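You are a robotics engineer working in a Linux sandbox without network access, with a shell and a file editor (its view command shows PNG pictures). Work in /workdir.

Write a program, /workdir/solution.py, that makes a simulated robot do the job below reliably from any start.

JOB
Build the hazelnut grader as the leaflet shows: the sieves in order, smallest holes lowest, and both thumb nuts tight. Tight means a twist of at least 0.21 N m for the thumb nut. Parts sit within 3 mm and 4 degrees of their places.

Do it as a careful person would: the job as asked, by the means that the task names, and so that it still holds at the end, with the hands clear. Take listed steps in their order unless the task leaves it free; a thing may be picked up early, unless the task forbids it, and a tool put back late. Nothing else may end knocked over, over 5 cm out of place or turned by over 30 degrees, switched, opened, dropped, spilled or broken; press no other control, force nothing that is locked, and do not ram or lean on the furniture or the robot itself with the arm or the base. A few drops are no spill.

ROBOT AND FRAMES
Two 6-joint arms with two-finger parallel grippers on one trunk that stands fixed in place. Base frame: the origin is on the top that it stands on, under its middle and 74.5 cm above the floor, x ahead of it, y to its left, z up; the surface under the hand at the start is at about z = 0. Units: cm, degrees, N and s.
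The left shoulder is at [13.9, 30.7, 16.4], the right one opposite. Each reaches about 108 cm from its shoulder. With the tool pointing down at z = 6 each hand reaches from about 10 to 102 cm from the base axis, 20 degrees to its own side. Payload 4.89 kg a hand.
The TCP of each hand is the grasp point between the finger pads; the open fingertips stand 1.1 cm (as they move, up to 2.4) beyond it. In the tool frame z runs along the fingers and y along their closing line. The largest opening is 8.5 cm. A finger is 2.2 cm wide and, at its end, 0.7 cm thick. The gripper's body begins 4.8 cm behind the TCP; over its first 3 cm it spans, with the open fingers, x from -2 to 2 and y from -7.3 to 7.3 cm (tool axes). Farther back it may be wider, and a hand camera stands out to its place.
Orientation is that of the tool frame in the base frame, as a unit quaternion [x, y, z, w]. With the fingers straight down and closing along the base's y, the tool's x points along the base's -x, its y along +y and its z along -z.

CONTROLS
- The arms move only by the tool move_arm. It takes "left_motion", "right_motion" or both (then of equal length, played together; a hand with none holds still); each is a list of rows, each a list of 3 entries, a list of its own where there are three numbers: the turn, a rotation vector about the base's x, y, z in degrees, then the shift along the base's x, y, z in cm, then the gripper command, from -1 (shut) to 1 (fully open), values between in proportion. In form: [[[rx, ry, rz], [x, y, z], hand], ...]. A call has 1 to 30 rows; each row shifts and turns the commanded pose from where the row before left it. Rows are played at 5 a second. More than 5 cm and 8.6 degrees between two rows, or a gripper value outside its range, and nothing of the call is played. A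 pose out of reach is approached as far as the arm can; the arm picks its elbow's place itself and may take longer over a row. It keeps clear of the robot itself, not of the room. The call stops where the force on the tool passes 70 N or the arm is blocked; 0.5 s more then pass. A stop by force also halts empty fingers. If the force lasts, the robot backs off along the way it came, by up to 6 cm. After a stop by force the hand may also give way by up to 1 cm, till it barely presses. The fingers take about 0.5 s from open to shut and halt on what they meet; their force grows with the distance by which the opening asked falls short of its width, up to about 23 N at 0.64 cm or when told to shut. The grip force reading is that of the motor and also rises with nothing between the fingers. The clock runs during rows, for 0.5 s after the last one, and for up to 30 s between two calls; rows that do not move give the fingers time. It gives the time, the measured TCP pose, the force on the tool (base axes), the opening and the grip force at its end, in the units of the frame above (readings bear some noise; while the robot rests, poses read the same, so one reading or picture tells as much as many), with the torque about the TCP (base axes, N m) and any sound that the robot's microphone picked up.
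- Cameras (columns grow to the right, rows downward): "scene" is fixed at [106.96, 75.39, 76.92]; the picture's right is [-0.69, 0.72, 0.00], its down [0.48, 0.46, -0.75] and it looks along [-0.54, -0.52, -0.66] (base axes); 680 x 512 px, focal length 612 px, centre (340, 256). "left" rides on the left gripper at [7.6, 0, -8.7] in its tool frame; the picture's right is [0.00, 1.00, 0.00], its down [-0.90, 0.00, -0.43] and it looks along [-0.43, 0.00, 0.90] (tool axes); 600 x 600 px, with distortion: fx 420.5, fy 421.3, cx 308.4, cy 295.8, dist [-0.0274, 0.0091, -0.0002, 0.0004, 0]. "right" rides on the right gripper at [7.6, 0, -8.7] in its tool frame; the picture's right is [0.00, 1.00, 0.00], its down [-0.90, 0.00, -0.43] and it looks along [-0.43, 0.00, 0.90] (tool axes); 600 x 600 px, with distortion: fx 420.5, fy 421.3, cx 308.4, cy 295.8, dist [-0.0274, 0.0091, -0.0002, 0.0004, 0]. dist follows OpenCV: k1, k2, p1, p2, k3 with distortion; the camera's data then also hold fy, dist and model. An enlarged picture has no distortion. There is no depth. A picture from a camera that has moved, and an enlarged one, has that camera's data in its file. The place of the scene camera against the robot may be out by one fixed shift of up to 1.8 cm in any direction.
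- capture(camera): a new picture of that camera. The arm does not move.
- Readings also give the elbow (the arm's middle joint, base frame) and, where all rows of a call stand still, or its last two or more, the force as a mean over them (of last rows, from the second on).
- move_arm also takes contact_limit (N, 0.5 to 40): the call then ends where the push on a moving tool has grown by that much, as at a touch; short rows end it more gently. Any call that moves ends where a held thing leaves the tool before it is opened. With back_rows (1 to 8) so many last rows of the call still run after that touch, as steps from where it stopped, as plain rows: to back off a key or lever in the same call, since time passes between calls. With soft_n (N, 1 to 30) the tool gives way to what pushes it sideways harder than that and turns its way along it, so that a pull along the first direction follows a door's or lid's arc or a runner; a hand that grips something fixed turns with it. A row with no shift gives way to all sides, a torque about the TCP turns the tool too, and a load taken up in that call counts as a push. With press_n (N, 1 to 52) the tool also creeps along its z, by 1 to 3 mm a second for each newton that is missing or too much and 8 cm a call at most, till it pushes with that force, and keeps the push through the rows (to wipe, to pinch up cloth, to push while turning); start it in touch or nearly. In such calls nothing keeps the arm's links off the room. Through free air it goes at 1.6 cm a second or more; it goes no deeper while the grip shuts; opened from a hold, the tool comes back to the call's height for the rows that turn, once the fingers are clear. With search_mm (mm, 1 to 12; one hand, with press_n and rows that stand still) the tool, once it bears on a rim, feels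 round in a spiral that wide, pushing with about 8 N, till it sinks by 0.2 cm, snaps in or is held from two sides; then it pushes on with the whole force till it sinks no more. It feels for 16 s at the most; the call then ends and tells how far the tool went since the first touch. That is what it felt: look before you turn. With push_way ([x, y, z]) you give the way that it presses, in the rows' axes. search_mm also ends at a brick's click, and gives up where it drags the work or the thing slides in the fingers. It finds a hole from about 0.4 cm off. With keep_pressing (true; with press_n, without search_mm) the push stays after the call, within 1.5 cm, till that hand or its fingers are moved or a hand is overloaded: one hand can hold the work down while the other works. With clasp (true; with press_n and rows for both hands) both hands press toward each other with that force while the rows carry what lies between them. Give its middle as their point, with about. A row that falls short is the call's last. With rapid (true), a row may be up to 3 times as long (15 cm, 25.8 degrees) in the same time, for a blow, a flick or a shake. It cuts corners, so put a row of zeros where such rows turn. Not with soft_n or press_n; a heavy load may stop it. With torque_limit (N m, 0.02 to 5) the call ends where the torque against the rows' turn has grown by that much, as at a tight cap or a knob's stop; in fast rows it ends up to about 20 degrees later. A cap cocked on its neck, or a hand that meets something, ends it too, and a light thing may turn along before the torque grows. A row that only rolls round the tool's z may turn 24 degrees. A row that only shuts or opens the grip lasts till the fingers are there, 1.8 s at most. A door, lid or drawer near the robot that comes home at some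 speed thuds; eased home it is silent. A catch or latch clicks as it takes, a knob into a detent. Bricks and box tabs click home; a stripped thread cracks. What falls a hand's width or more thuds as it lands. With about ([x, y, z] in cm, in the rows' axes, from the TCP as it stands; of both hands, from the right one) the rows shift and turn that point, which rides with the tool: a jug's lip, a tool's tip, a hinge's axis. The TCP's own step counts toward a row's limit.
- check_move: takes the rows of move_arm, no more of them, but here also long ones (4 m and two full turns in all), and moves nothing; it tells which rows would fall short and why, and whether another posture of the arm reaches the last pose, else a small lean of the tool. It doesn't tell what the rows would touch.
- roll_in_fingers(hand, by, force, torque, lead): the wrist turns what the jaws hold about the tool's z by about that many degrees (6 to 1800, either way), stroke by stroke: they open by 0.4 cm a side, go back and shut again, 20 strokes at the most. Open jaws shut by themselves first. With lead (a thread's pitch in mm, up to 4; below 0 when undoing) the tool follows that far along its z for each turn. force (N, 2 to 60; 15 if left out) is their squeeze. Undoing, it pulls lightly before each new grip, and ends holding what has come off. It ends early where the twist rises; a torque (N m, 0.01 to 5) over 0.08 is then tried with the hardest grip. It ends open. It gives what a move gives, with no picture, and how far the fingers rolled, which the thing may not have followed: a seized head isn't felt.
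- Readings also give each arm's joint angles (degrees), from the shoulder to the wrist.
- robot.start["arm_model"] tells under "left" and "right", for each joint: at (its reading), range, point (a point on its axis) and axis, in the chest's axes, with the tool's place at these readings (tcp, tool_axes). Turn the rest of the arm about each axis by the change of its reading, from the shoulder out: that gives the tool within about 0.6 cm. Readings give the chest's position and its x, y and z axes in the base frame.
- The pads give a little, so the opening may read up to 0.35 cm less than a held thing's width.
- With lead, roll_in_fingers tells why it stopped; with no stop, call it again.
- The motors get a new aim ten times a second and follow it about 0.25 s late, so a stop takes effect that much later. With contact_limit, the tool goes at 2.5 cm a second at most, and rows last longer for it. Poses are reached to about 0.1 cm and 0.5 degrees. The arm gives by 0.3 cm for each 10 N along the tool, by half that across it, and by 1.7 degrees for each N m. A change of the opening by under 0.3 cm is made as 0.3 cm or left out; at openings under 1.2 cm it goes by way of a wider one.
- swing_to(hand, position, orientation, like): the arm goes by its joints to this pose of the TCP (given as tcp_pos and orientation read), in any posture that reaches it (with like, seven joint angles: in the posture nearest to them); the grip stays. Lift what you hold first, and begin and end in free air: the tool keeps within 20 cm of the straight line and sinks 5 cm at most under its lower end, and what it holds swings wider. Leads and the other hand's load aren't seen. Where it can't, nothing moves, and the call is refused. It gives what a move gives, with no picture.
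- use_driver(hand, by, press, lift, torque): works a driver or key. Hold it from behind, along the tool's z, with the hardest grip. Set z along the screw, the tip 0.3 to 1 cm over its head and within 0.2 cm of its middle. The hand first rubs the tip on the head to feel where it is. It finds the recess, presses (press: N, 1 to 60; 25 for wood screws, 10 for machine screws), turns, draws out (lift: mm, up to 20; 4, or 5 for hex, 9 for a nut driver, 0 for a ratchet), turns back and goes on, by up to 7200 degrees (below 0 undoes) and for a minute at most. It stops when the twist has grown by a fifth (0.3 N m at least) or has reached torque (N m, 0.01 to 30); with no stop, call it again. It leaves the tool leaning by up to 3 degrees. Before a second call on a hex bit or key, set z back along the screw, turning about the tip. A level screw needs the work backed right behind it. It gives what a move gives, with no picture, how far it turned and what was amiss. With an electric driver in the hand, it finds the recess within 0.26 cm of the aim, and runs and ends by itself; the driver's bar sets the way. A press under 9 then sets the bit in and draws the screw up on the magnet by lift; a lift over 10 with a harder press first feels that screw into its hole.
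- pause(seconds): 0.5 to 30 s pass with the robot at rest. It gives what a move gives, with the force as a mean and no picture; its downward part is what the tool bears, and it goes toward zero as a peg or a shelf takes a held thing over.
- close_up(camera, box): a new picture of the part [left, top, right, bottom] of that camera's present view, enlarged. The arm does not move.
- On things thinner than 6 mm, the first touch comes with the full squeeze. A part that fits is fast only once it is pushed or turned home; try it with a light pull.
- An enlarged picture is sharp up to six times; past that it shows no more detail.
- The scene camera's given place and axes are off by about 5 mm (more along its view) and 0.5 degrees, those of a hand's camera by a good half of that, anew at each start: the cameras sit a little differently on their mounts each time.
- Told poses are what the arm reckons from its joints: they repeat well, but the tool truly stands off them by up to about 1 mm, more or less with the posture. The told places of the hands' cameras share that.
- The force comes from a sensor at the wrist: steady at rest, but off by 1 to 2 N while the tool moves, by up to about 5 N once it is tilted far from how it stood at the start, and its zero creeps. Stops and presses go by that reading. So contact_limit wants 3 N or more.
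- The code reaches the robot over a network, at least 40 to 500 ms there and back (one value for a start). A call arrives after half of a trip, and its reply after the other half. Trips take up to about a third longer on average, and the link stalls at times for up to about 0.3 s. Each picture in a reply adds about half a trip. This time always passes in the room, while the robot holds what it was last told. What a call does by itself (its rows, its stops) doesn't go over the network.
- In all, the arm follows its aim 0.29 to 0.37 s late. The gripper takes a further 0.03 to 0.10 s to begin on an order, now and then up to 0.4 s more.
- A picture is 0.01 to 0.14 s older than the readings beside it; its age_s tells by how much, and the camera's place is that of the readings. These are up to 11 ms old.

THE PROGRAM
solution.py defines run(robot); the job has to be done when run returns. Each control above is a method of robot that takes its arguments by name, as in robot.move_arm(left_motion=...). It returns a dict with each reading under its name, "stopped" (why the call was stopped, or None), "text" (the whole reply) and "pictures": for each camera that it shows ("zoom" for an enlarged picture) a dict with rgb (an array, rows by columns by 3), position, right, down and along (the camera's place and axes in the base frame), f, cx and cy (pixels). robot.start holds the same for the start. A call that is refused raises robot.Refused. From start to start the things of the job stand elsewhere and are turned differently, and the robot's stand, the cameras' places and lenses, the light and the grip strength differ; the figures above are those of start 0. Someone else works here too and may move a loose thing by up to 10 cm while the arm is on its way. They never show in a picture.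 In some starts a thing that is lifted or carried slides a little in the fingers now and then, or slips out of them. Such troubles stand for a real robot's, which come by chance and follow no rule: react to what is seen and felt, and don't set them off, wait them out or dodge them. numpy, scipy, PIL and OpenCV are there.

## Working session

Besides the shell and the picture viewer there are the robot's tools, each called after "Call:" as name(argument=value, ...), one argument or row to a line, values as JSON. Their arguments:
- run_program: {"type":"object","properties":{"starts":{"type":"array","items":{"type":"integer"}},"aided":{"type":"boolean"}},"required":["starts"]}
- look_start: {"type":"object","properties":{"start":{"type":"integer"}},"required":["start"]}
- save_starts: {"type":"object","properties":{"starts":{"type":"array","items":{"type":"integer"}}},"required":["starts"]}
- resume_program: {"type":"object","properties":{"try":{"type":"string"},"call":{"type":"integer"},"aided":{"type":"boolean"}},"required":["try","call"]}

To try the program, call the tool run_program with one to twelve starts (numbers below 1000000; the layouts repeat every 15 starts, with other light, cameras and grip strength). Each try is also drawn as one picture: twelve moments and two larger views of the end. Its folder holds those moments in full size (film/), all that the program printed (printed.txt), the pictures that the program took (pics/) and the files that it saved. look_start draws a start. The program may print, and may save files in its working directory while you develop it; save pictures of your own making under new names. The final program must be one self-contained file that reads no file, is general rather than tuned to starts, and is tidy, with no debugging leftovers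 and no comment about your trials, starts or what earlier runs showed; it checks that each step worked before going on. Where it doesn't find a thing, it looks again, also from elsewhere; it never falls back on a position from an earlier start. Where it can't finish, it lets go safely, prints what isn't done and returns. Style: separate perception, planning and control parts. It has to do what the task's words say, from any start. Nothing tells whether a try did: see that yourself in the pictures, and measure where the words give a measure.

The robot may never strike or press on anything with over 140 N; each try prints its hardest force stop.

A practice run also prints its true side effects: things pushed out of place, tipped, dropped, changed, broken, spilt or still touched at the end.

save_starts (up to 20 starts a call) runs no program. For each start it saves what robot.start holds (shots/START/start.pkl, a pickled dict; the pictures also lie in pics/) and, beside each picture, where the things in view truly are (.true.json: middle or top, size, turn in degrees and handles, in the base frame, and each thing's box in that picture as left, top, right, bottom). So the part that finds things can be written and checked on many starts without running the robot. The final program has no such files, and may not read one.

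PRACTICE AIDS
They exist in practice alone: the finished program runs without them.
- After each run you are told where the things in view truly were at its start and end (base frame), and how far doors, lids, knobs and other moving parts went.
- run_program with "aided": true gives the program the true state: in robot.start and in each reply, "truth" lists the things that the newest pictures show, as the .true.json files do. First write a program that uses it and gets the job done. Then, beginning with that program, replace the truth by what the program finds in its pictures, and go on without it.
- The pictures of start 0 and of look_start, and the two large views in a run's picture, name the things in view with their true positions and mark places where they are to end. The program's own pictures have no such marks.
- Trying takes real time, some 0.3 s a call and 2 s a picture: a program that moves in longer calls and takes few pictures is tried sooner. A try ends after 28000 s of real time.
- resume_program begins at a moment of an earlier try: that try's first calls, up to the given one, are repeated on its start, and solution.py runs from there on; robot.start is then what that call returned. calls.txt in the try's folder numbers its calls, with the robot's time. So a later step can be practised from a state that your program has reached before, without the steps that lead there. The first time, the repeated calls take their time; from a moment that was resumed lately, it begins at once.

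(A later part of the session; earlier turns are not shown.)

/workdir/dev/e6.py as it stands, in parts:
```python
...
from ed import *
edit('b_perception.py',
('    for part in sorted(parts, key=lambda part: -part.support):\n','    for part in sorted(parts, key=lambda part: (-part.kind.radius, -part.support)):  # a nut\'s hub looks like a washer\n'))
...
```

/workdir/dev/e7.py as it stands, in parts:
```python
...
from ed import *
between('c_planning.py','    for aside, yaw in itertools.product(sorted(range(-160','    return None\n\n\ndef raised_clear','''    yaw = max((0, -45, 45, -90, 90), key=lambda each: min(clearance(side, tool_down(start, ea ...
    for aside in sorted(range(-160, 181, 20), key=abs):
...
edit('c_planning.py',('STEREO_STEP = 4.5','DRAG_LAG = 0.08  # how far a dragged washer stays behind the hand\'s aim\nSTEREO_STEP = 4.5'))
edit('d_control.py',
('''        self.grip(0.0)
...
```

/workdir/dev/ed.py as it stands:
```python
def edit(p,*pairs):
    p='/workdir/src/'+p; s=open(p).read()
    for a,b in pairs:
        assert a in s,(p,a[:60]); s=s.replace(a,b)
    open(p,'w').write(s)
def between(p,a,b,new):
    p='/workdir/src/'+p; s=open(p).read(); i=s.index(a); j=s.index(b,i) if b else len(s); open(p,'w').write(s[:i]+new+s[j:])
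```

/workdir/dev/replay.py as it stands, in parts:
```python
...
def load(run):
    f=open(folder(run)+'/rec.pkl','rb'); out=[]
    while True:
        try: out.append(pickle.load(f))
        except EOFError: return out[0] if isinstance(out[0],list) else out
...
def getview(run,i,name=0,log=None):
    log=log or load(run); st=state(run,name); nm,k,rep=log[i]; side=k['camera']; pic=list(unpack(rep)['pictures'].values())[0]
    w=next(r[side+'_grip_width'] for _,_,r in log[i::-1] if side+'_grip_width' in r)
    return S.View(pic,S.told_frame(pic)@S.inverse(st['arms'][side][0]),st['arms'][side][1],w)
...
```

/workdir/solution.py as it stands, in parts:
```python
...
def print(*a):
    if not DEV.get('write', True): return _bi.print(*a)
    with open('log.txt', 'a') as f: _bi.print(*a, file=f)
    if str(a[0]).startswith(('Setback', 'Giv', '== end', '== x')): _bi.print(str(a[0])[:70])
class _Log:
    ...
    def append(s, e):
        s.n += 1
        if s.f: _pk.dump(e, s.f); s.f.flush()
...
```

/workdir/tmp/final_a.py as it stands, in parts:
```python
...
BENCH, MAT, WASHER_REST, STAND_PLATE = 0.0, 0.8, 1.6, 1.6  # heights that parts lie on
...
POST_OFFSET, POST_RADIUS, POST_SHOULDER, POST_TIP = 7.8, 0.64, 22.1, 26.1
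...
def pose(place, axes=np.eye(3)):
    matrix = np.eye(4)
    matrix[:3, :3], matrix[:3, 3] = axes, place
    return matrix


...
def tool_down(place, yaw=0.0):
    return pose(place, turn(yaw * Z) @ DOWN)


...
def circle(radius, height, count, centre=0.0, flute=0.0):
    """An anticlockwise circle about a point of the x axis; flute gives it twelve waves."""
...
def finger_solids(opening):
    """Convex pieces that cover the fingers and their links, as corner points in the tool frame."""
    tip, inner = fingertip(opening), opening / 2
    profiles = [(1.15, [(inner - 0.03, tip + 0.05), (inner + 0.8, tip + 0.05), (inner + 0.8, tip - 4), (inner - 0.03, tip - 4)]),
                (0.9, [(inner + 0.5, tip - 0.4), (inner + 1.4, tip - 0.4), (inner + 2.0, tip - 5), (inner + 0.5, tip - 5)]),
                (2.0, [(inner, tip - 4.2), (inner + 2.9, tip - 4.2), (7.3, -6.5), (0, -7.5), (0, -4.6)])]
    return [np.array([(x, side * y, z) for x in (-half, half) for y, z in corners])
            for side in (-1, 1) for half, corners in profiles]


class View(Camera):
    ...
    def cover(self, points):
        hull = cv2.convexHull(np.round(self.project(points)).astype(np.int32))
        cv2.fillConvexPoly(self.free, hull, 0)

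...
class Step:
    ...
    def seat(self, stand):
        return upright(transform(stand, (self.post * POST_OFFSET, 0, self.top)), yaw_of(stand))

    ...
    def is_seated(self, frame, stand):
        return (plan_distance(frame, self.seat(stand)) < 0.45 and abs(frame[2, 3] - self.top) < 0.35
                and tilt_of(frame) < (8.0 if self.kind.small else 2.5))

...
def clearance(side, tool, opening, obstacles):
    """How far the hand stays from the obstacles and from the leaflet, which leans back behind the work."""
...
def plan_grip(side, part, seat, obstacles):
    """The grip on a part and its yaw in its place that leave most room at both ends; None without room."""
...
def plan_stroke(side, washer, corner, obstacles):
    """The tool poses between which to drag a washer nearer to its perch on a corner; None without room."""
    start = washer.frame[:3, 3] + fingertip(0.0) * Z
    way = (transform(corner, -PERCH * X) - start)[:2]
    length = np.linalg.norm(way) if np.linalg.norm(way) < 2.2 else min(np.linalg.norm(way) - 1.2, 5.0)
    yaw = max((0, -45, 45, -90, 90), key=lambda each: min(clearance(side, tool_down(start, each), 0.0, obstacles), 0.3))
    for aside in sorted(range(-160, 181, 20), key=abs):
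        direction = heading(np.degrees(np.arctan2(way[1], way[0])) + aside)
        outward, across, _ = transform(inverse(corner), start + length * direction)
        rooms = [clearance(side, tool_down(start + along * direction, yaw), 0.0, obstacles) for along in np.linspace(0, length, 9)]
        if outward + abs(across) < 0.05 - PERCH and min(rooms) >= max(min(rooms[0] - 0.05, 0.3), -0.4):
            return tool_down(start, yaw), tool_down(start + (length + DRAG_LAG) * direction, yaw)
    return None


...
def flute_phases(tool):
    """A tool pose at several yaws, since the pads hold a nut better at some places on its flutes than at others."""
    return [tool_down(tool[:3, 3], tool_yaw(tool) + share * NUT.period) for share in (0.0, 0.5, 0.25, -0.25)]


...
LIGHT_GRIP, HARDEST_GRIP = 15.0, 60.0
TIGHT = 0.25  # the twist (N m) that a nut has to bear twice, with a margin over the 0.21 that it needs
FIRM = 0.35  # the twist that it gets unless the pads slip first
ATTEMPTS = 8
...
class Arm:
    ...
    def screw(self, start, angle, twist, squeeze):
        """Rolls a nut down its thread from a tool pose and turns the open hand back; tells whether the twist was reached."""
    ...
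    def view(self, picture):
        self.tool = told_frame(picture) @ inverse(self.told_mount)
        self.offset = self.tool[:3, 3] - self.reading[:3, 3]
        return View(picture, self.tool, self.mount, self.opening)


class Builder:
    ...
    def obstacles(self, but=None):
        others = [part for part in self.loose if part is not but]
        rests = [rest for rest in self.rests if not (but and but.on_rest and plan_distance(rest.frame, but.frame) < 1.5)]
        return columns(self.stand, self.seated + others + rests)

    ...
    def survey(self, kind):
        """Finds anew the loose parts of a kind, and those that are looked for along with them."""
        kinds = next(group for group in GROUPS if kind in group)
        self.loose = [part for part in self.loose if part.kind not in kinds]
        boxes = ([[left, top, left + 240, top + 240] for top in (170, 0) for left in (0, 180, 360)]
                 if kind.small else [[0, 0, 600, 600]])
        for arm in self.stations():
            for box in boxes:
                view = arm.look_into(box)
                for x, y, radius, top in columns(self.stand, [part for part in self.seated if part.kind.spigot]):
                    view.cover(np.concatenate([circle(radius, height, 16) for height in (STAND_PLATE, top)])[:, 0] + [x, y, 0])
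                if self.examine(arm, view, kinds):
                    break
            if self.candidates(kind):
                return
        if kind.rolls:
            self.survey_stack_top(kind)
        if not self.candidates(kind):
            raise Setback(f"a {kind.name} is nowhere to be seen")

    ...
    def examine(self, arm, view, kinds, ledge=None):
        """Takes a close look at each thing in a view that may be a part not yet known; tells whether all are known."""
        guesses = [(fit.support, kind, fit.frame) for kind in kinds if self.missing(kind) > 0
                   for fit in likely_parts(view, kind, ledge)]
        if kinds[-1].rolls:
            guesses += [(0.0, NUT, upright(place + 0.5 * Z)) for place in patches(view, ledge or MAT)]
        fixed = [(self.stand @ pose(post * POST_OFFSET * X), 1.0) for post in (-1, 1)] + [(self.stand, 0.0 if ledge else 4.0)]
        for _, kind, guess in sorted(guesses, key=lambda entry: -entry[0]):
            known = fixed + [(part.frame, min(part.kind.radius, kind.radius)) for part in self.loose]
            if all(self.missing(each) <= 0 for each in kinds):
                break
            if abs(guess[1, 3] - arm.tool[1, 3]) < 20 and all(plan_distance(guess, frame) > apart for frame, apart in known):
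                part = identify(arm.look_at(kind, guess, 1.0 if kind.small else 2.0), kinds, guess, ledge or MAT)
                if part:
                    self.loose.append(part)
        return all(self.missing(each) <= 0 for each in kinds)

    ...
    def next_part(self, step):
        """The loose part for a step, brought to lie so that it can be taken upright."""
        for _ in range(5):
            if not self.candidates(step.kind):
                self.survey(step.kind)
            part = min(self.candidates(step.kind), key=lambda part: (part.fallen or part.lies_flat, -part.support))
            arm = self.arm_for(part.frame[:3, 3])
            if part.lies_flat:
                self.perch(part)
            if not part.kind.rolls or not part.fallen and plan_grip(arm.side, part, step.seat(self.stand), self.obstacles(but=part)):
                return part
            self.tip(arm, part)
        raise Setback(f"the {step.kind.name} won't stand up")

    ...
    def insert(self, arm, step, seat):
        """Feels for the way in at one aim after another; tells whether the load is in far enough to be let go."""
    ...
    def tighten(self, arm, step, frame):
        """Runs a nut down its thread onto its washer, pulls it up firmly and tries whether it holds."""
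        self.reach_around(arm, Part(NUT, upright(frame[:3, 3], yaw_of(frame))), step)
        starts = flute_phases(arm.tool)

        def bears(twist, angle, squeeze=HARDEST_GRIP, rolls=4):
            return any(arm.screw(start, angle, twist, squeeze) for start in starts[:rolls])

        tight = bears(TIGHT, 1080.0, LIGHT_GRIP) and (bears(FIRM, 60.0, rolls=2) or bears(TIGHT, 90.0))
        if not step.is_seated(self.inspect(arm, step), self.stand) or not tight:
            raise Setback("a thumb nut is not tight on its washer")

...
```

```bash
cd /workdir && python - <<'E'
import sys; sys.path.insert(0,'dev')
from ed import *
between('d_control.py','        def bears(twist','        if not step.is_seated(self.inspect','''        tight = any(arm.screw(start, 1080.0, TIGHT, LIGHT_GRIP) for start in starts)
        if tight:
            pulls = [arm.screw(start, 60.0, FIRM, HARDEST_GRIP) for start in starts]
            tight = any(pulls) or any(arm.screw(start, 90.0, TIGHT, HARDEST_GRIP) for start in starts)
''')
edit('d_control.py',('''        starts = flute_phases(arm.tool)

''','''        starts = flute_phases(arm.tool)
'''),('FIRM = 0.35 ','FIRM = 0.4 '),
('''                    view.cover(np.concatenate([circle(radius, height, 16) for height in (STAND_PLATE, top)])[:, 0] + [x, y, 0])
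''','''                    rims = np.concatenate([circle(radius, height, 16) for height in (STAND_PLATE, top)])
                    view.cover(rims[:, 0] + [x, y, 0])
'''),
('''        fixed = [(self.stand @ pose(post * POST_OFFSET * X), 1.0) for post in (-1, 1)] + [(self.stand, 0.0 if ledge else 4.0)]
''','''        fixed = [(self.stand @ pose(post * POST_OFFSET * X), 1.0) for post in (-1, 1)]
        fixed.append((self.stand, 0.0 if ledge else 4.0))
'''),
('''            if not part.kind.rolls or not part.fallen and plan_grip(arm.side, part, step.seat(self.stand), self.obstacles(but=part)):
                return part
''','''            if not part.kind.rolls:
                return part
            if not part.fallen and plan_grip(arm.side, part, step.seat(self.stand), self.obstacles(but=part)):
                return part
'''))
edit('c_planning.py',('''        rooms = [clearance(side, tool_down(start + along * direction, yaw), 0.0, obstacles) for along in np.linspace(0, length, 9)]
''','''        rooms = [clearance(side, tool_down(start + along * direction, yaw), 0.0, obstacles)
                 for along in np.linspace(0, length, 9)]
'''))
between('b_perception.py','    profiles = [(1.15','    return [np.array([(x, side * y, z)','''    pad = [(inner - 0.03, tip + 0.05), (inner + 0.8, tip + 0.05), (inner + 0.8, tip - 4), (inner - 0.03, tip - 4)]
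    back = [(inner + 0.5, tip - 0.4), (inner + 1.4, tip - 0.4), (inner + 2.0, tip - 5), (inner + 0.5, tip - 5)]
    links = [(inner, tip - 4.2), (inner + 2.9, tip - 4.2), (7.3, -6.5), (0, -7.5), (0, -4.6)]
    profiles = [(1.15, pad), (0.9, back), (2.0, links)]
''')
E
python dev/build.py final && python dev/lint.py && awk 'length>125' solution.py; sed -n '/def tighten/,/def do_step/p' solution.py; diff tmp/final_a.py solution.py | grep -c '^[<>]'
python - <<'E'
import sys; sys.path.insert(0,'/workdir/dev')
from replay import *
for run in ('23_101','23_108','23_109'):
    log=load(run)
    for i,(nm,k,r) in enumerate(log):
        if 'left the tool' in (r.get('stopped') or ''):
            s='left' if 'left_motion' in k else 'right'; print(run,i,r[s+'_tcp_pos'])
v=getview('23_109',375,0,log); print(v.free.mean())
E
grep -h "left the tool" runs/0{0,1}*/log.txt 2>/dev/null | wc -l
```

```text
1758 lines
unused ['run']
unused local mat_outline {'eye'}
unused local corner_outline {'eye'}
    def tighten(self, arm, step, frame):
        """Runs a nut down its thread onto its washer, pulls it up firmly and tries whether it holds."""
        self.reach_around(arm, Part(NUT, upright(frame[:3, 3], yaw_of(frame))), step)
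        starts = flute_phases(arm.tool)
        tight = any(arm.screw(start, 1080.0, TIGHT, LIGHT_GRIP) for start in starts)
        if tight:
            pulls = [arm.screw(start, 60.0, FIRM, HARDEST_GRIP) for start in starts]
            tight = any(pulls) or any(arm.screw(start, 90.0, TIGHT, HARDEST_GRIP) for start in starts)
        if not step.is_seated(self.inspect(arm, step), self.stand) or not tight:
            raise Setback("a thumb nut is not tight on its washer")

    def do_step(self, step, resumed):
31
23_101 55 [42.44, 15.02, 10.11]
23_101 110 [46.08, 33.52, 19.69]
23_101 193 [33.23, 46.11, 17.59]
23_108 139 [33.16, 47.81, 24.96]
23_109 347 [58.3, 58.01, 14.62]
0.5348611111111111
22
```

```bash
cd /workdir && cp solution.py tmp/final_b.py && rm -rf tmp/src_027 && cp -r src tmp/src_027
```

```text
(no output)
```

Call:
run_program(
  starts=[122,123,124,125,126,127,128,129,130,131,132,133],
)

```text
start 122: the program ran to its end; ended at 1608 s after 621 calls; force stops 0; side effects: none; picture: runs/027_start122/film.png
truly, at the start (base frame, cm): sieve stand middle [47.1, 15.2, 13.0], turned 89.0 degrees; catch pan middle [61.0, -2.7, 2.3], turned 90.0 degrees; sieve middle [39.0, -2.6, 2.3], turned 90.0 degrees; sieve middle [50.9, 33.5, 2.3], turned 90.0 degrees; sieve middle [61.0, -24.7, 2.3], turned 90.0 degrees; sieve middle [37.9, 47.0, 2.3], turned 90.0 degrees; sieve middle [39.0, -24.6, 2.3], turned 90.0 degrees; sieve middle [50.0, -13.6, 2.3], turned 90.0 degrees; sieve middle [50.9, 47.0, 2.3], turned 90.0 degrees; sieve lid middle [37.9, 33.5, 2.2], turned 90.0 degrees; clamp bar middle [42.9, 58.0, 1.3], turned -180.0 degrees; rubber buffer middle [56.4, 58.0, 1.4], turned 90.0 degrees; washer middle [62.9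, 46.5, 1.7], turned 90.0 degrees; rubber buffer middle [62.4, 58.0, 1.4], turned 90.0 degrees; washer middle [62.9, 51.0, 1.7], turned 90.0 degrees; thumb nut middle [61.9, 31.5, 1.5], turned 90.0 degrees
truly, at the end (base frame, cm): sieve stand middle [47.0, 15.2, 13.0], turned 89.0 degrees; catch pan middle [47.0, 15.2, 3.1], turned 162.0 degrees; sieve middle [47.1, 15.2, 5.3], turned 89.0 degrees; sieve middle [47.1, 15.2, 7.5], turned 89.0 degrees; sieve middle [47.1, 15.3, 9.7], turned 89.0 degrees; sieve middle [47.0, 15.2, 11.9], turned 89.0 degrees; sieve middle [47.1, 15.2, 14.1], turned 89.0 degrees; sieve middle [47.1, 15.2, 16.3], turned 89.0 degrees; sieve middle [47.1, 15.2, 18.5], turned 89.0 degrees; sieve lid middle [47.0, 15.1, 20.6], turned 124.0 degrees; clamp bar middle [47.1, 15.1, 22.6], turned -91.0 degrees; rubber buffer middle [46.9, 7.3, 23.6], turned 89.0 degrees; washer middle [47.2, 23.0, 24.2], turned 88.0 degrees; rubber buffer middle [47.2, 23.0, 23.6], turned 89.0 degrees; washer middle [47.0, 7.4, 24.2], turned 67.0 degrees; thumb nut middle [47.2, 23.0, 25.0], turned 80.0 degrees
Setback: the sieve slipped out of the fingers.
Setback: the sieve is no longer under the fingers.
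Setback: the sieve slipped out of the fingers.
Setback: the lid slipped out of the fingers.
The grader is built and both thumb nuts are tight.

start 123: the program ran to its end; ended at 1456 s after 532 calls; force stops 0; side effects: none; picture: runs/027_start123/film.png
truly, at the start (base frame, cm): sieve stand middle [46.4, 15.4, 13.0], turned 88.0 degrees; catch pan middle [60.8, -4.8, 2.3], turned 92.0 degrees; sieve middle [38.9, -5.4, 2.3], turned 92.0 degrees; sieve middle [50.9, 33.5, 2.3], turned 90.0 degrees; sieve middle [61.5, -26.8, 2.3], turned 92.0 degrees; sieve middle [37.9, 47.0, 2.3], turned 90.0 degrees; sieve middle [39.5, -27.4, 2.3], turned 92.0 degrees; sieve middle [50.2, -16.1, 2.3], turned 92.0 degrees; sieve middle [50.9, 47.0, 2.3], turned 90.0 degrees; sieve lid middle [37.9, 33.5, 2.2], turned 90.0 degrees; clamp bar middle [42.9, 58.0, 1.3], turned -180.0 degrees; rubber buffer middle [56.4, 58.0, 1.4], turned 90.0 degrees; washer middle [62.9, 46.5, 1.7], turned 90.0 degrees; rubber buffer middle [62.4, 58.0, 1.4], turned 90.0 degrees; washer middle [62.9, 51.0, 1.7], turned 90.0 degrees; thumb nut middle [61.9, 31.5, 1.5], turned 90.0 degrees
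truly, at the end (base frame, cm): sieve stand middle [46.3, 15.4, 13.0], turned 88.0 degrees; catch pan middle [46.2, 15.4, 3.1], turned 165.0 degrees; sieve middle [46.3, 15.3, 5.3], turned 88.0 degrees; sieve middle [46.2, 15.2, 7.5], turned 88.0 degrees; sieve middle [46.3, 15.3, 9.7], turned 88.0 degrees; sieve middle [46.3, 15.4, 11.9], turned 88.0 degrees; sieve middle [46.3, 15.3, 14.1], turned 88.0 degrees; sieve middle [46.2, 15.3, 16.3], turned 88.0 degrees; sieve middle [46.2, 15.3, 18.5], turned 87.0 degrees; sieve lid middle [46.2, 15.3, 20.6], turned 118.0 degrees; clamp bar middle [46.3, 15.3, 22.6], turned -92.0 degrees; rubber buffer middle [46.0, 7.6, 23.6], turned 88.0 degrees; washer middle [46.0, 7.5, 24.2], turned 87.0 degrees; rubber buffer middle [46.5, 23.1, 23.6], turned 87.0 degrees; washer middle [46.6, 23.1, 24.2], turned 88.0 degrees; thumb nut middle [46.6, 23.2, 25.0], turned 68.0 degrees
The grader is built and both thumb nuts are tight.

start 124: the program ran to its end; ended at 1451 s after 530 calls; force stops 0; side effects: none; picture: runs/027_start124/film.png
truly, at the start (base frame, cm): sieve stand middle [45.9, 15.5, 13.0], turned 90.0 degrees; catch pan middle [58.2, -2.5, 2.3], turned 89.0 degrees; sieve middle [36.2, -2.2, 2.3], turned 89.0 degrees; sieve middle [50.9, 33.5, 2.3], turned 90.0 degrees; sieve middle [58.0, -24.5, 2.3], turned 89.0 degrees; sieve middle [37.9, 47.0, 2.3], turned 90.0 degrees; sieve middle [36.0, -24.2, 2.3], turned 89.0 degrees; sieve middle [47.1, -13.3, 2.3], turned 89.0 degrees; sieve middle [50.9, 47.0, 2.3], turned 90.0 degrees; sieve lid middle [37.9, 33.5, 2.2], turned 90.0 degrees; clamp bar middle [42.9, 58.0, 1.3], turned -180.0 degrees; rubber buffer middle [56.4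, 58.0, 1.4], turned 90.0 degrees; washer middle [62.9, 46.5, 1.7], turned 90.0 degrees; rubber buffer middle [62.4, 58.0, 1.4], turned 90.0 degrees; washer middle [62.9, 51.0, 1.7], turned 90.0 degrees; thumb nut middle [61.9, 31.5, 1.5], turned 90.0 degrees
truly, at the end (base frame, cm): sieve stand middle [45.9, 15.5, 13.0], turned 90.0 degrees; catch pan middle [45.9, 15.5, 3.1], turned 165.0 degrees; sieve middle [45.9, 15.5, 5.3], turned 90.0 degrees; sieve middle [45.9, 15.6, 7.5], turned 89.0 degrees; sieve middle [45.9, 15.5, 9.7], turned 90.0 degrees; sieve middle [45.9, 15.5, 11.9], turned 89.0 degrees; sieve middle [45.9, 15.5, 14.1], turned 91.0 degrees; sieve middle [45.9, 15.5, 16.3], turned 90.0 degrees; sieve middle [45.9, 15.5, 18.5], turned 90.0 degrees; sieve lid middle [45.8, 15.5, 20.6], turned 60.0 degrees; clamp bar middle [45.8, 15.6, 22.6], turned 90.0 degrees; rubber buffer middle [45.9, 7.7, 23.6], turned 90.0 degrees; rubber buffer middle [45.9, 23.3, 23.6], turned 90.0 degrees; thumb nut middle [45.9, 23.3, 25.0], turned 75.0 degrees; thumb nut middle [45.9, 7.7, 25.0], turned 74.0 degrees; purple t-shirt middle [28.4, 69.5, 3.9], its own corners (two of the hem, then the upper outer ends) [[20.1, 73.9, 0.6], [37.4, 75.6, 1.5], [33.9, 71.9, 1.6], [26.1, 68.5, 0.5]], the middle of its top edge [39.0, 64.1, 0.6], 18% lying open
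The grader is built and both thumb nuts are tight.

start 125: the program ran to its end; ended at 1788 s after 660 calls; force stops 0; side effects: none; picture: runs/027_start125/film.png
truly, at the start (base frame, cm): sieve stand middle [45.9, 15.5, 13.0], turned 90.0 degrees; catch pan middle [60.8, -3.5, 2.3], turned 91.0 degrees; sieve middle [38.8, -3.8, 2.3], turned 91.0 degrees; sieve middle [50.9, 33.5, 2.3], turned 90.0 degrees; sieve middle [61.0, -25.5, 2.3], turned 91.0 degrees; sieve middle [37.9, 47.0, 2.3], turned 90.0 degrees; sieve middle [39.1, -25.8, 2.3], turned 91.0 degrees; sieve middle [49.9, -14.7, 2.3], turned 91.0 degrees; sieve middle [50.9, 47.0, 2.3], turned 90.0 degrees; sieve lid middle [37.9, 33.5, 2.2], turned 90.0 degrees; clamp bar middle [42.9, 58.0, 1.3], turned -180.0 degrees; rubber buffer middle [56.4, 58.0, 1.4], turned 90.0 degrees; washer middle [62.9, 46.5, 1.7], turned 90.0 degrees; rubber buffer middle [62.4, 58.0, 1.4], turned 90.0 degrees; washer middle [62.9, 51.0, 1.7], turned 90.0 degrees; thumb nut middle [61.9, 31.5, 1.5], turned 90.0 degrees
truly, at the end (base frame, cm): sieve stand middle [45.8, 15.5, 13.0], turned 90.0 degrees; catch pan middle [45.8, 15.6, 3.1], turned 167.0 degrees; sieve middle [45.9, 15.5, 5.3], turned 90.0 degrees; sieve middle [45.8, 15.6, 7.5], turned 90.0 degrees; sieve middle [45.8, 15.6, 9.7], turned 90.0 degrees; sieve middle [45.8, 15.6, 11.9], turned 90.0 degrees; sieve middle [45.8, 15.7, 14.1], turned 91.0 degrees; sieve middle [45.8, 15.7, 16.3], turned 90.0 degrees; sieve middle [45.7, 15.7, 18.5], turned 90.0 degrees; sieve lid middle [45.7, 15.7, 20.6], turned 60.0 degrees; clamp bar middle [45.9, 15.5, 22.6], turned 90.0 degrees; rubber buffer middle [45.9, 7.7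, 23.6], turned -179.0 degrees; washer middle [45.8, 23.2, 24.2], turned 89.0 degrees; rubber buffer middle [45.8, 23.3, 23.6], turned 67.0 degrees; washer middle [45.8, 7.6, 24.2], turned 67.0 degrees; thumb nut middle [45.8, 23.3, 25.0], turned 72.0 degrees
Setback: the sieve slipped out of the fingers.
Setback: the rubber buffer slipped out of the fingers.
Setback: the rubber buffer slipped out of the fingers.
The grader is built and both thumb nuts are tight.

start 126: the program ran to its end; ended at 1746 s after 609 calls; force stops 0; side effects: none; picture: runs/027_start126/film.png
truly, at the start (base frame, cm): sieve stand middle [45.9, 15.5, 13.0], turned 90.0 degrees; catch pan middle [60.3, -3.2, 2.3], turned 94.0 degrees; sieve middle [38.4, -4.7, 2.3], turned 94.0 degrees; sieve middle [50.9, 33.5, 2.3], turned 90.0 degrees; sieve middle [61.8, -25.2, 2.3], turned 94.0 degrees; sieve middle [37.9, 47.0, 2.3], turned 90.0 degrees; sieve middle [39.9, -26.7, 2.3], turned 94.0 degrees; sieve middle [50.1, -15.0, 2.3], turned 94.0 degrees; sieve middle [50.9, 47.0, 2.3], turned 90.0 degrees; sieve lid middle [37.9, 33.5, 2.2], turned 90.0 degrees; clamp bar middle [42.9, 58.0, 1.3], turned -180.0 degrees; rubber buffer middle [56.4, 58.0, 1.4], turned 90.0 degrees; washer middle [62.9, 46.5, 1.7], turned 90.0 degrees; rubber buffer middle [62.4, 58.0, 1.4], turned 90.0 degrees; washer middle [62.9, 51.0, 1.7], turned 90.0 degrees; thumb nut middle [61.9, 31.5, 1.5], turned 90.0 degrees
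truly, at the end (base frame, cm): sieve stand middle [45.8, 15.5, 13.0], turned 90.0 degrees; catch pan middle [45.9, 15.4, 3.1], turned 169.0 degrees; sieve middle [45.9, 15.4, 5.3], turned 90.0 degrees; sieve middle [45.9, 15.5, 7.5], turned 90.0 degrees; sieve middle [45.8, 15.5, 9.7], turned 90.0 degrees; sieve middle [45.9, 15.4, 11.9], turned 90.0 degrees; sieve middle [45.8, 15.4, 14.1], turned 90.0 degrees; sieve middle [45.8, 15.5, 16.3], turned 90.0 degrees; sieve middle [45.8, 15.5, 18.5], turned 90.0 degrees; sieve lid middle [45.8, 15.4, 20.6], turned 120.0 degrees; clamp bar middle [45.9, 15.4, 22.6], turned 90.0 degrees; rubber buffer middle [45.8, 7.7, 23.6], turned 80.0 degrees; washer middle [45.8, 7.6, 24.2], turned 89.0 degrees; rubber buffer middle [45.9, 23.2, 23.6], turned 90.0 degrees; washer middle [45.8, 23.3, 24.2], turned 89.0 degrees; thumb nut middle [45.9, 23.3, 25.0], turned 68.0 degrees
Setback: the sieve slipped out of the fingers.
Setback: the sieve is no longer under the fingers.
Setback: the sieve slipped out of the fingers.
The grader is built and both thumb nuts are tight.

start 127: the program ran to its end; ended at 1728 s after 618 calls; force stops 0; side effects: none; picture: runs/027_start127/film.png
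truly, at the start (base frame, cm): sieve stand middle [46.5, 15.3, 13.0], turned 89.0 degrees; catch pan middle [60.8, -4.5, 2.3], turned 89.0 degrees; sieve middle [38.8, -4.3, 2.3], turned 89.0 degrees; sieve middle [50.9, 33.5, 2.3], turned 90.0 degrees; sieve middle [60.5, -26.5, 2.3], turned 89.0 degrees; sieve middle [37.9, 47.0, 2.3], turned 90.0 degrees; sieve middle [38.5, -26.3, 2.3], turned 89.0 degrees; sieve middle [49.7, -15.4, 2.3], turned 89.0 degrees; sieve middle [50.9, 47.0, 2.3], turned 90.0 degrees; sieve lid middle [37.9, 33.5, 2.2], turned 90.0 degrees; clamp bar middle [42.9, 58.0, 1.3], turned -180.0 degrees; rubber buffer middle [56.4, 58.0, 1.4], turned 90.0 degrees; washer middle [62.9, 46.5, 1.7], turned 90.0 degrees; rubber buffer middle [62.4, 58.0, 1.4], turned 90.0 degrees; washer middle [62.9, 51.0, 1.7], turned 90.0 degrees; thumb nut middle [61.9, 31.5, 1.5], turned 90.0 degrees
truly, at the end (base frame, cm): sieve stand middle [46.4, 15.3, 13.0], turned 89.0 degrees; catch pan middle [46.4, 15.3, 3.1], turned 162.0 degrees; sieve middle [46.4, 15.2, 5.3], turned 89.0 degrees; sieve middle [46.5, 15.3, 7.5], turned 89.0 degrees; sieve middle [46.4, 15.3, 9.7], turned 89.0 degrees; sieve middle [46.4, 15.3, 11.9], turned 89.0 degrees; sieve middle [46.5, 15.4, 14.1], turned 89.0 degrees; sieve middle [46.4, 15.3, 16.3], turned 89.0 degrees; sieve middle [46.4, 15.3, 18.5], turned 89.0 degrees; sieve lid middle [46.4, 15.2, 20.6], turned 116.0 degrees; clamp bar middle [46.5, 15.2, 22.6], turned -91.0 degrees; rubber buffer middle [46.6, 23.0, 23.6], turned 79.0 degrees; washer middle [46.6, 23.0, 24.2], turned 88.0 degrees; rubber buffer middle [46.3, 7.5, 23.6], turned 89.0 degrees; washer middle [46.3, 7.5, 24.2], turned 86.0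 degrees; thumb nut middle [46.3, 7.5, 25.0], turned 70.0 degrees
Setback: the sieve is no longer under the fingers.
Setback: the sieve slipped out of the fingers.
Setback: the lid slipped out of the fingers.
Setback: the clamp bar sits askew.
The grader is built and both thumb nuts are tight.

start 128: the program ran to its end; ended at 1594 s after 555 calls; force stops 0; side effects: none; picture: runs/027_start128/film.png
truly, at the start (base frame, cm): sieve stand middle [47.6, 15.3, 13.0], turned 88.0 degrees; catch pan middle [60.7, -4.8, 2.3], turned 87.0 degrees; sieve middle [38.7, -3.7, 2.3], turned 87.0 degrees; sieve middle [50.9, 33.5, 2.3], turned 90.0 degrees; sieve middle [59.6, -26.8, 2.3], turned 87.0 degrees; sieve middle [37.9, 47.0, 2.3], turned 90.0 degrees; sieve middle [37.6, -25.6, 2.3], turned 87.0 degrees; sieve middle [49.2, -15.2, 2.3], turned 87.0 degrees; sieve middle [50.9, 47.0, 2.3], turned 90.0 degrees; sieve lid middle [37.9, 33.5, 2.2], turned 90.0 degrees; clamp bar middle [42.9, 58.0, 1.3], turned -180.0 degrees; rubber buffer middle [56.4, 58.0, 1.4], turned 90.0 degrees; washer middle [62.9, 46.5, 1.7], turned 90.0 degrees; rubber buffer middle [62.4, 58.0, 1.4], turned 90.0 degrees; washer middle [62.9, 51.0, 1.7], turned 90.0 degrees; thumb nut middle [61.9, 31.5, 1.5], turned 90.0 degrees
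truly, at the end (base frame, cm): sieve stand middle [47.5, 15.3, 13.0], turned 88.0 degrees; catch pan middle [47.6, 15.3, 3.1], turned 160.0 degrees; sieve middle [47.6, 15.3, 5.3], turned 88.0 degrees; sieve middle [47.6, 15.3, 7.5], turned 88.0 degrees; sieve middle [47.6, 15.3, 9.7], turned 88.0 degrees; sieve middle [47.5, 15.3, 11.9], turned 89.0 degrees; sieve middle [47.6, 15.3, 14.1], turned 88.0 degrees; sieve middle [47.6, 15.2, 16.3], turned 88.0 degrees; sieve middle [47.5, 15.2, 18.5], turned 88.0 degrees; sieve lid middle [47.4, 15.3, 20.6], turned 118.0 degrees; clamp bar middle [47.5, 15.3, 22.6], turned -92.0 degrees; rubber buffer middle [47.3, 7.4, 23.6], turned 91.0 degrees; washer middle [47.8, 23.1, 24.2], turned 89.0 degrees; rubber buffer middle [47.8, 23.0, 23.6], turned 89.0 degrees; washer middle [47.3, 7.5, 24.2], turned 88.0 degrees; thumb nut middle [47.8, 23.1, 25.0], turned 68.0 degrees
Setback: the sieve is no longer under the fingers.
The grader is built and both thumb nuts are tight.

start 129: the program ran to its end; ended at 1625 s after 576 calls; force stops 0; side effects: none; picture: runs/027_start129/film.png
truly, at the start (base frame, cm): sieve stand middle [45.9, 15.5, 13.0], turned 90.0 degrees; catch pan middle [58.9, -3.1, 2.3], turned 89.0 degrees; sieve middle [36.9, -2.6, 2.3], turned 89.0 degrees; sieve middle [50.9, 33.5, 2.3], turned 90.0 degrees; sieve middle [58.4, -25.1, 2.3], turned 89.0 degrees; sieve middle [37.9, 47.0, 2.3], turned 90.0 degrees; sieve middle [36.4, -24.6, 2.3], turned 89.0 degrees; sieve middle [47.7, -13.9, 2.3], turned 89.0 degrees; sieve middle [50.9, 47.0, 2.3], turned 90.0 degrees; sieve lid middle [37.9, 33.5, 2.2], turned 90.0 degrees; clamp bar middle [42.9, 58.0, 1.3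], turned -180.0 degrees; rubber buffer middle [56.4, 58.0, 1.4], turned 90.0 degrees; washer middle [62.9, 46.5, 1.7], turned 90.0 degrees; rubber buffer middle [62.4, 58.0, 1.4], turned 90.0 degrees; washer middle [62.9, 51.0, 1.7], turned 90.0 degrees; thumb nut middle [61.9, 31.5, 1.5], turned 90.0 degrees
truly, at the end (base frame, cm): sieve stand middle [45.8, 15.5, 13.0], turned 90.0 degrees; catch pan middle [45.9, 15.5, 3.1], turned 164.0 degrees; sieve middle [45.9, 15.5, 5.3], turned 90.0 degrees; sieve middle [45.8, 15.5, 7.5], turned 90.0 degrees; sieve middle [45.8, 15.5, 9.7], turned 90.0 degrees; sieve middle [45.8, 15.4, 11.9], turned 90.0 degrees; sieve middle [45.8, 15.4, 14.1], turned 90.0 degrees; sieve middle [45.8, 15.4, 16.3], turned 90.0 degrees; sieve middle [45.8, 15.3, 18.5], turned 90.0 degrees; sieve lid middle [45.7, 15.4, 20.6], turned 60.0 degrees; clamp bar middle [45.8, 15.4, 22.6], turned -90.0 degrees; rubber buffer middle [45.8, 23.3, 23.6], turned 81.0 degrees; rubber buffer middle [45.8, 7.6, 23.6], turned 90.0 degrees; thumb nut middle [45.9, 23.3, 25.0], turned 81.0 degrees; thumb nut middle [45.8, 7.7, 25.0], turned 75.0 degrees; purple t-shirt middle [28.4, 69.5, 3.9], its own corners (two of the hem, then the upper outer ends) [[20.1, 73.9, 0.6], [37.4, 75.6, 1.5], [33.9, 71.9, 1.6], [26.1, 68.5, 0.5]], the middle of its top edge [39.0, 64.1, 0.6], 18% lying open
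Setback: the catch pan is no longer under the fingers.
Setback: the catch pan slipped out of the fingers.
The grader is built and both thumb nuts are tight.

start 130: the program ran to its end; ended at 1677 s after 544 calls; force stops 0; side effects: none; picture: runs/027_start130/film.png
truly, at the start (base frame, cm): sieve stand middle [50.6, 15.4, 13.0], turned 93.0 degrees; catch pan middle [61.3, -5.1, 2.3], turned 84.0 degrees; sieve middle [39.4, -3.0, 2.3], turned 84.0 degrees; sieve middle [50.9, 33.5, 2.3], turned 90.0 degrees; sieve middle [59.1, -27.0, 2.3], turned 84.0 degrees; sieve middle [37.9, 47.0, 2.3], turned 90.0 degrees; sieve middle [37.2, -24.9, 2.3], turned 84.0 degrees; sieve middle [49.2, -15.0, 2.3], turned 84.0 degrees; sieve middle [50.9, 47.0, 2.3], turned 90.0 degrees; sieve lid middle [37.9, 33.5, 2.2], turned 90.0 degrees; clamp bar middle [42.9, 58.0, 1.3], turned -180.0 degrees; rubber buffer middle [56.4, 58.0, 1.4], turned 90.0 degrees; washer middle [62.9, 46.5, 1.7], turned 90.0 degrees; rubber buffer middle [62.4, 58.0, 1.4], turned 90.0 degrees; washer middle [62.9, 51.0, 1.7], turned 90.0 degrees; thumb nut middle [61.9, 31.5, 1.5], turned 90.0 degrees
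truly, at the end (base frame, cm): sieve stand middle [50.6, 15.4, 13.0], turned 93.0 degrees; catch pan middle [50.6, 15.4, 3.1], turned 12.0 degrees; sieve middle [50.6, 15.4, 5.3], turned 93.0 degrees; sieve middle [50.6, 15.4, 7.5], turned 92.0 degrees; sieve middle [50.6, 15.4, 9.7], turned 93.0 degrees; sieve middle [50.6, 15.4, 11.9], turned 93.0 degrees; sieve middle [50.5, 15.4, 14.1], turned 94.0 degrees; sieve middle [50.6, 15.4, 16.3], turned 93.0 degrees; sieve middle [50.6, 15.3, 18.5], turned 93.0 degrees; sieve lid middle [50.6, 15.4, 20.6], turned 63.0 degrees; clamp bar middle [50.6, 15.4, 22.6], turned 93.0 degrees; rubber buffer middle [50.9, 7.6, 23.6], turned 92.0 degrees; rubber buffer middle [50.1, 23.1, 23.6], turned 93.0 degrees; thumb nut middle [50.2, 23.2, 25.0], turned 82.0 degrees; thumb nut middle [50.9, 7.6, 25.0], turned 80.0 degrees; purple t-shirt middle [28.4, 69.5, 3.9], its own corners (two of the hem, then the upper outer ends) [[20.1, 73.9, 0.6], [37.4, 75.6, 1.5], [33.9, 71.9, 1.6], [26.1, 68.5, 0.5]], the middle of its top edge [39.0, 64.1, 0.6], 18% lying open
The grader is built and both thumb nuts are tight.

start 131: the program ran to its end; ended at 1462 s after 526 calls; force stops 0; side effects: none; picture: runs/027_start131/film.png
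truly, at the start (base frame, cm): sieve stand middle [47.2, 15.6, 13.0], turned 91.0 degrees; catch pan middle [59.6, -4.0, 2.3], turned 87.0 degrees; sieve middle [37.6, -3.0, 2.3], turned 87.0 degrees; sieve middle [50.9, 33.5, 2.3], turned 90.0 degrees; sieve middle [58.6, -26.0, 2.3], turned 87.0 degrees; sieve middle [37.9, 47.0, 2.3], turned 90.0 degrees; sieve middle [36.6, -25.0, 2.3], turned 87.0 degrees; sieve middle [48.1, -14.5, 2.3], turned 87.0 degrees; sieve middle [50.9, 47.0, 2.3], turned 90.0 degrees; sieve lid middle [37.9, 33.5, 2.2], turned 90.0 degrees; clamp bar middle [42.9, 58.0, 1.3], turned -180.0 degrees; rubber buffer middle [56.4, 58.0, 1.4], turned 90.0 degrees; washer middle [62.9, 46.5, 1.7], turned 90.0 degrees; rubber buffer middle [62.4, 58.0, 1.4], turned 90.0 degrees; washer middle [62.9, 51.0, 1.7], turned 90.0 degrees; thumb nut middle [61.9, 31.5, 1.5], turned 90.0 degrees
truly, at the end (base frame, cm): sieve stand middle [47.2, 15.6, 13.0], turned 92.0 degrees; catch pan middle [47.1, 15.6, 3.1], turned 14.0 degrees; sieve middle [47.2, 15.6, 5.3], turned 92.0 degrees; sieve middle [47.2, 15.6, 7.5], turned 91.0 degrees; sieve middle [47.2, 15.6, 9.7], turned 92.0 degrees; sieve middle [47.2, 15.6, 11.9], turned 92.0 degrees; sieve middle [47.2, 15.6, 14.1], turned 92.0 degrees; sieve middle [47.2, 15.5, 16.3], turned 91.0 degrees; sieve middle [47.2, 15.6, 18.5], turned 92.0 degrees; sieve lid middle [47.1, 15.6, 20.6], turned 62.0 degrees; clamp bar middle [47.2, 15.6, 22.6], turned 92.0 degrees; rubber buffer middle [47.4, 7.8, 23.6], turned 91.0 degrees; rubber buffer middle [47.0, 23.3, 23.6], turned 92.0 degrees; thumb nut middle [47.4, 7.8, 25.0], turned 76.0 degrees; thumb nut middle [47.0, 23.4, 25.0], turned 76.0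 degrees; purple t-shirt middle [28.4, 69.5, 3.9], its own corners (two of the hem, then the upper outer ends) [[20.1, 73.9, 0.6], [37.4, 75.6, 1.5], [33.9, 71.9, 1.6], [26.1, 68.5, 0.5]], the middle of its top edge [39.0, 64.1, 0.6], 18% lying open
The grader is built and both thumb nuts are tight.

start 132: the program ran to its end; ended at 1498 s after 534 calls; force stops 0; side effects: none; picture: runs/027_start132/film.png
truly, at the start (base frame, cm): sieve stand middle [45.9, 15.5, 13.0], turned 90.0 degrees; catch pan middle [58.0, -4.2, 2.3], turned 92.0 degrees; sieve middle [36.0, -5.0, 2.3], turned 92.0 degrees; sieve middle [50.9, 33.5, 2.3], turned 90.0 degrees; sieve middle [58.8, -26.2, 2.3], turned 92.0 degrees; sieve middle [37.9, 47.0, 2.3], turned 90.0 degrees; sieve middle [36.8, -27.0, 2.3], turned 92.0 degrees; sieve middle [47.4, -15.6, 2.3], turned 92.0 degrees; sieve middle [50.9, 47.0, 2.3], turned 90.0 degrees; sieve lid middle [37.9, 33.5, 2.2], turned 90.0 degrees; clamp bar middle [42.9, 58.0, 1.3], turned -180.0 degrees; rubber buffer middle [56.4, 58.0, 1.4], turned 90.0 degrees; washer middle [62.9, 46.5, 1.7], turned 90.0 degrees; rubber buffer middle [62.4, 58.0, 1.4], turned 90.0 degrees; washer middle [62.9, 51.0, 1.7], turned 90.0 degrees; thumb nut middle [61.9, 31.5, 1.5], turned 90.0 degrees
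truly, at the end (base frame, cm): sieve stand middle [45.8, 15.5, 13.0], turned 90.0 degrees; catch pan middle [45.9, 15.5, 3.1], turned 168.0 degrees; sieve middle [45.8, 15.6, 5.3], turned 90.0 degrees; sieve middle [45.8, 15.6, 7.5], turned 90.0 degrees; sieve middle [45.8, 15.6, 9.7], turned 90.0 degrees; sieve middle [45.9, 15.6, 11.9], turned 90.0 degrees; sieve middle [45.8, 15.6, 14.1], turned 90.0 degrees; sieve middle [45.8, 15.5, 16.3], turned 90.0 degrees; sieve middle [45.8, 15.6, 18.5], turned 90.0 degrees; sieve lid middle [45.8, 15.5, 20.6], turned 120.0 degrees; clamp bar middle [45.9, 15.5, 22.6], turned 90.0 degrees; rubber buffer middle [45.8, 7.7, 23.6], turned 90.0 degrees; washer middle [45.8, 23.3, 24.2], turned 89.0 degrees; rubber buffer middle [45.8, 23.3, 23.6], turned 90.0 degrees; washer middle [45.9, 7.7, 24.2], turned 89.0 degrees; thumb nut middle [45.9, 23.3, 25.0], turned 78.0 degrees
Setback: the clamp bar sits askew.
The grader is built and both thumb nuts are tight.

start 133: the program ran to its end; ended at 1389 s after 528 calls; force stops 0; side effects: none; picture: runs/027_start133/film.png
truly, at the start (base frame, cm): sieve stand middle [45.9, 15.5, 13.0], turned 89.0 degrees; catch pan middle [58.9, -5.4, 2.3], turned 89.0 degrees; sieve middle [36.9, -5.1, 2.3], turned 89.0 degrees; sieve middle [50.9, 33.5, 2.3], turned 90.0 degrees; sieve middle [58.5, -27.4, 2.3], turned 89.0 degrees; sieve middle [37.9, 47.0, 2.3], turned 90.0 degrees; sieve middle [36.5, -27.1, 2.3], turned 89.0 degrees; sieve middle [47.7, -16.3, 2.3], turned 89.0 degrees; sieve middle [50.9, 47.0, 2.3], turned 90.0 degrees; sieve lid middle [37.9, 33.5, 2.2], turned 90.0 degrees; clamp bar middle [42.9, 58.0, 1.3], turned -180.0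 degrees; rubber buffer middle [56.4, 58.0, 1.4], turned 90.0 degrees; washer middle [62.9, 46.5, 1.7], turned 90.0 degrees; rubber buffer middle [62.4, 58.0, 1.4], turned 90.0 degrees; washer middle [62.9, 51.0, 1.7], turned 90.0 degrees; thumb nut middle [61.9, 31.5, 1.5], turned 90.0 degrees
truly, at the end (base frame, cm): sieve stand middle [45.9, 15.5, 13.0], turned 89.0 degrees; catch pan middle [45.9, 15.5, 3.1], turned 163.0 degrees; sieve middle [45.9, 15.5, 5.3], turned 90.0 degrees; sieve middle [46.0, 15.6, 7.5], turned 89.0 degrees; sieve middle [45.9, 15.5, 9.7], turned 89.0 degrees; sieve middle [45.8, 15.5, 11.9], turned 89.0 degrees; sieve middle [45.9, 15.5, 14.1], turned 90.0 degrees; sieve middle [45.8, 15.4, 16.3], turned 90.0 degrees; sieve middle [45.8, 15.4, 18.5], turned 89.0 degrees; sieve lid middle [45.8, 15.4, 20.6], turned 120.0 degrees; clamp bar middle [45.8, 15.4, 22.6], turned -91.0 degrees; rubber buffer middle [45.8, 7.6, 23.6], turned 89.0 degrees; washer middle [45.8, 7.7, 24.2], turned 88.0 degrees; rubber buffer middle [45.9, 23.2, 23.6], turned 89.0 degrees; washer middle [45.9, 23.2, 24.2], turned 85.0 degrees; thumb nut middle [45.9, 23.3, 25.0], turned 76.0 degrees
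The grader is built and both thumb nuts are tight.
```

```bash
cd /workdir && ls runs/027_start129/pics | tail -8 && cat runs/027_start129/pics/$(ls runs/027_start129/pics | grep json | tail -1) && sed -n '495,530p' runs/027_start129/calls.txt | tr '\n' ';'; echo; for s in $(seq 122 133); do echo -n "$s: "; awk '{t=$2; if($4=="roll_in_fingers") printf "%s(%.0f) ", $1, t-p; p=t}' runs/027_start$s/calls.txt; echo; done; cmp solution.py tmp/final_b.py && echo same
```

```text
599_zoom.json
599_zoom.png
602_zoom.json
602_zoom.png
629_zoom.json
629_zoom.png
631_zoom.json
631_zoom.png
{"position": [38.48, 27.93, 40.74], "right": [0.0464, 0.9989, 0.0096], "down": [0.9029, -0.046, 0.4273], "along": [0.4273, -0.0112, -0.9041], "f": 1747.7, "cx": 813.5, "cy": 236.2, "age_s": 0.042}495 1264.0 s move_arm;496 1265.8 s move_arm;497 1281.9 s roll_in_fingers;498 1284.3 s move_arm;499 1286.1 s move_arm;500 1299.2 s roll_in_fingers;501 1300.2 s move_arm;502 1302.0 s move_arm;503 1309.4 s roll_in_fingers;504 1311.8 s move_arm;505 1313.8 s move_arm;506 1316.2 s move_arm;507 1316.4 s close_up;508 1318.5 s move_arm;509 1318.7 s close_up;510 1322.6 s move_arm;511 1324.0 s move_arm;512 1327.9 s move_arm;513 1328.0 s close_up;514 1330.1 s move_arm;515 1330.3 s close_up;516 1334.0 s move_arm;517 1335.9 s move_arm;518 1336.1 s close_up;519 1338.9 s move_arm;520 1340.5 s move_arm;521 1342.7 s move_arm;522 1342.9 s close_up;523 1347.3 s move_arm;524 1350.1 s move_arm;525 1350.3 s close_up;526 1352.4 s move_arm;527 1352.6 s close_up;528 1355.2 s move_arm;529 1355.4 s close_up;530 1358.2 s move_arm;
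122: 533(64) 536(72) 539(16) 542(13) 545(7) 548(8) 594(62) 597(63) 600(14) 603(7) 606(13) 609(7) 612(8) 
123: 441(64) 444(65) 447(14) 450(15) 453(14) 456(13) 459(13) 505(64) 508(63) 511(14) 514(15) 517(13) 520(13) 523(17) 
124: 438(66) 441(72) 444(16) 447(14) 450(13) 453(16) 503(64) 506(64) 509(14) 512(16) 515(14) 518(13) 521(17) 
125: 569(66) 572(64) 575(13) 578(14) 581(14) 584(17) 587(14) 633(66) 636(66) 639(15) 642(18) 645(13) 648(13) 651(17) 
126: 521(64) 524(72) 527(15) 530(14) 533(13) 536(15) 582(63) 585(64) 588(14) 591(15) 594(14) 597(14) 600(16) 
127: 530(64) 533(72) 536(17) 539(14) 542(14) 545(17) 591(64) 594(66) 597(14) 600(17) 603(14) 606(14) 609(16) 
128: 464(64) 467(63) 470(12) 473(17) 476(14) 479(13) 482(15) 528(63) 531(63) 534(14) 537(16) 540(13) 543(13) 546(17) 
129: 488(63) 491(72) 494(17) 497(16) 500(13) 503(7) 549(63) 552(64) 555(14) 558(17) 561(17) 564(7) 567(7) 
130: 449(64) 452(72) 455(8) 458(17) 461(8) 464(8) 467(16) 517(64) 520(64) 523(14) 526(8) 529(14) 532(8) 535(16) 
131: 438(66) 441(74) 444(17) 447(14) 450(13) 453(17) 499(64) 502(67) 505(14) 508(17) 511(16) 514(14) 517(17) 
132: 443(63) 446(71) 449(7) 452(16) 455(7) 458(8) 461(15) 507(64) 510(63) 513(14) 516(8) 519(13) 522(7) 525(16) 
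133: 440(64) 443(74) 446(16) 449(16) 452(13) 455(7) 501(64) 504(64) 507(14) 510(15) 513(13) 516(7) 519(7) 
same
```

```bash
cd /workdir && cmp solution.py tmp/final_b.py && echo same && wc -l solution.py && ls && ls tries 2>/dev/null | tail -20
```

```text
same
1758 solution.py
dev
pics
runs
shots
solution.py
src
start0
tmp
```

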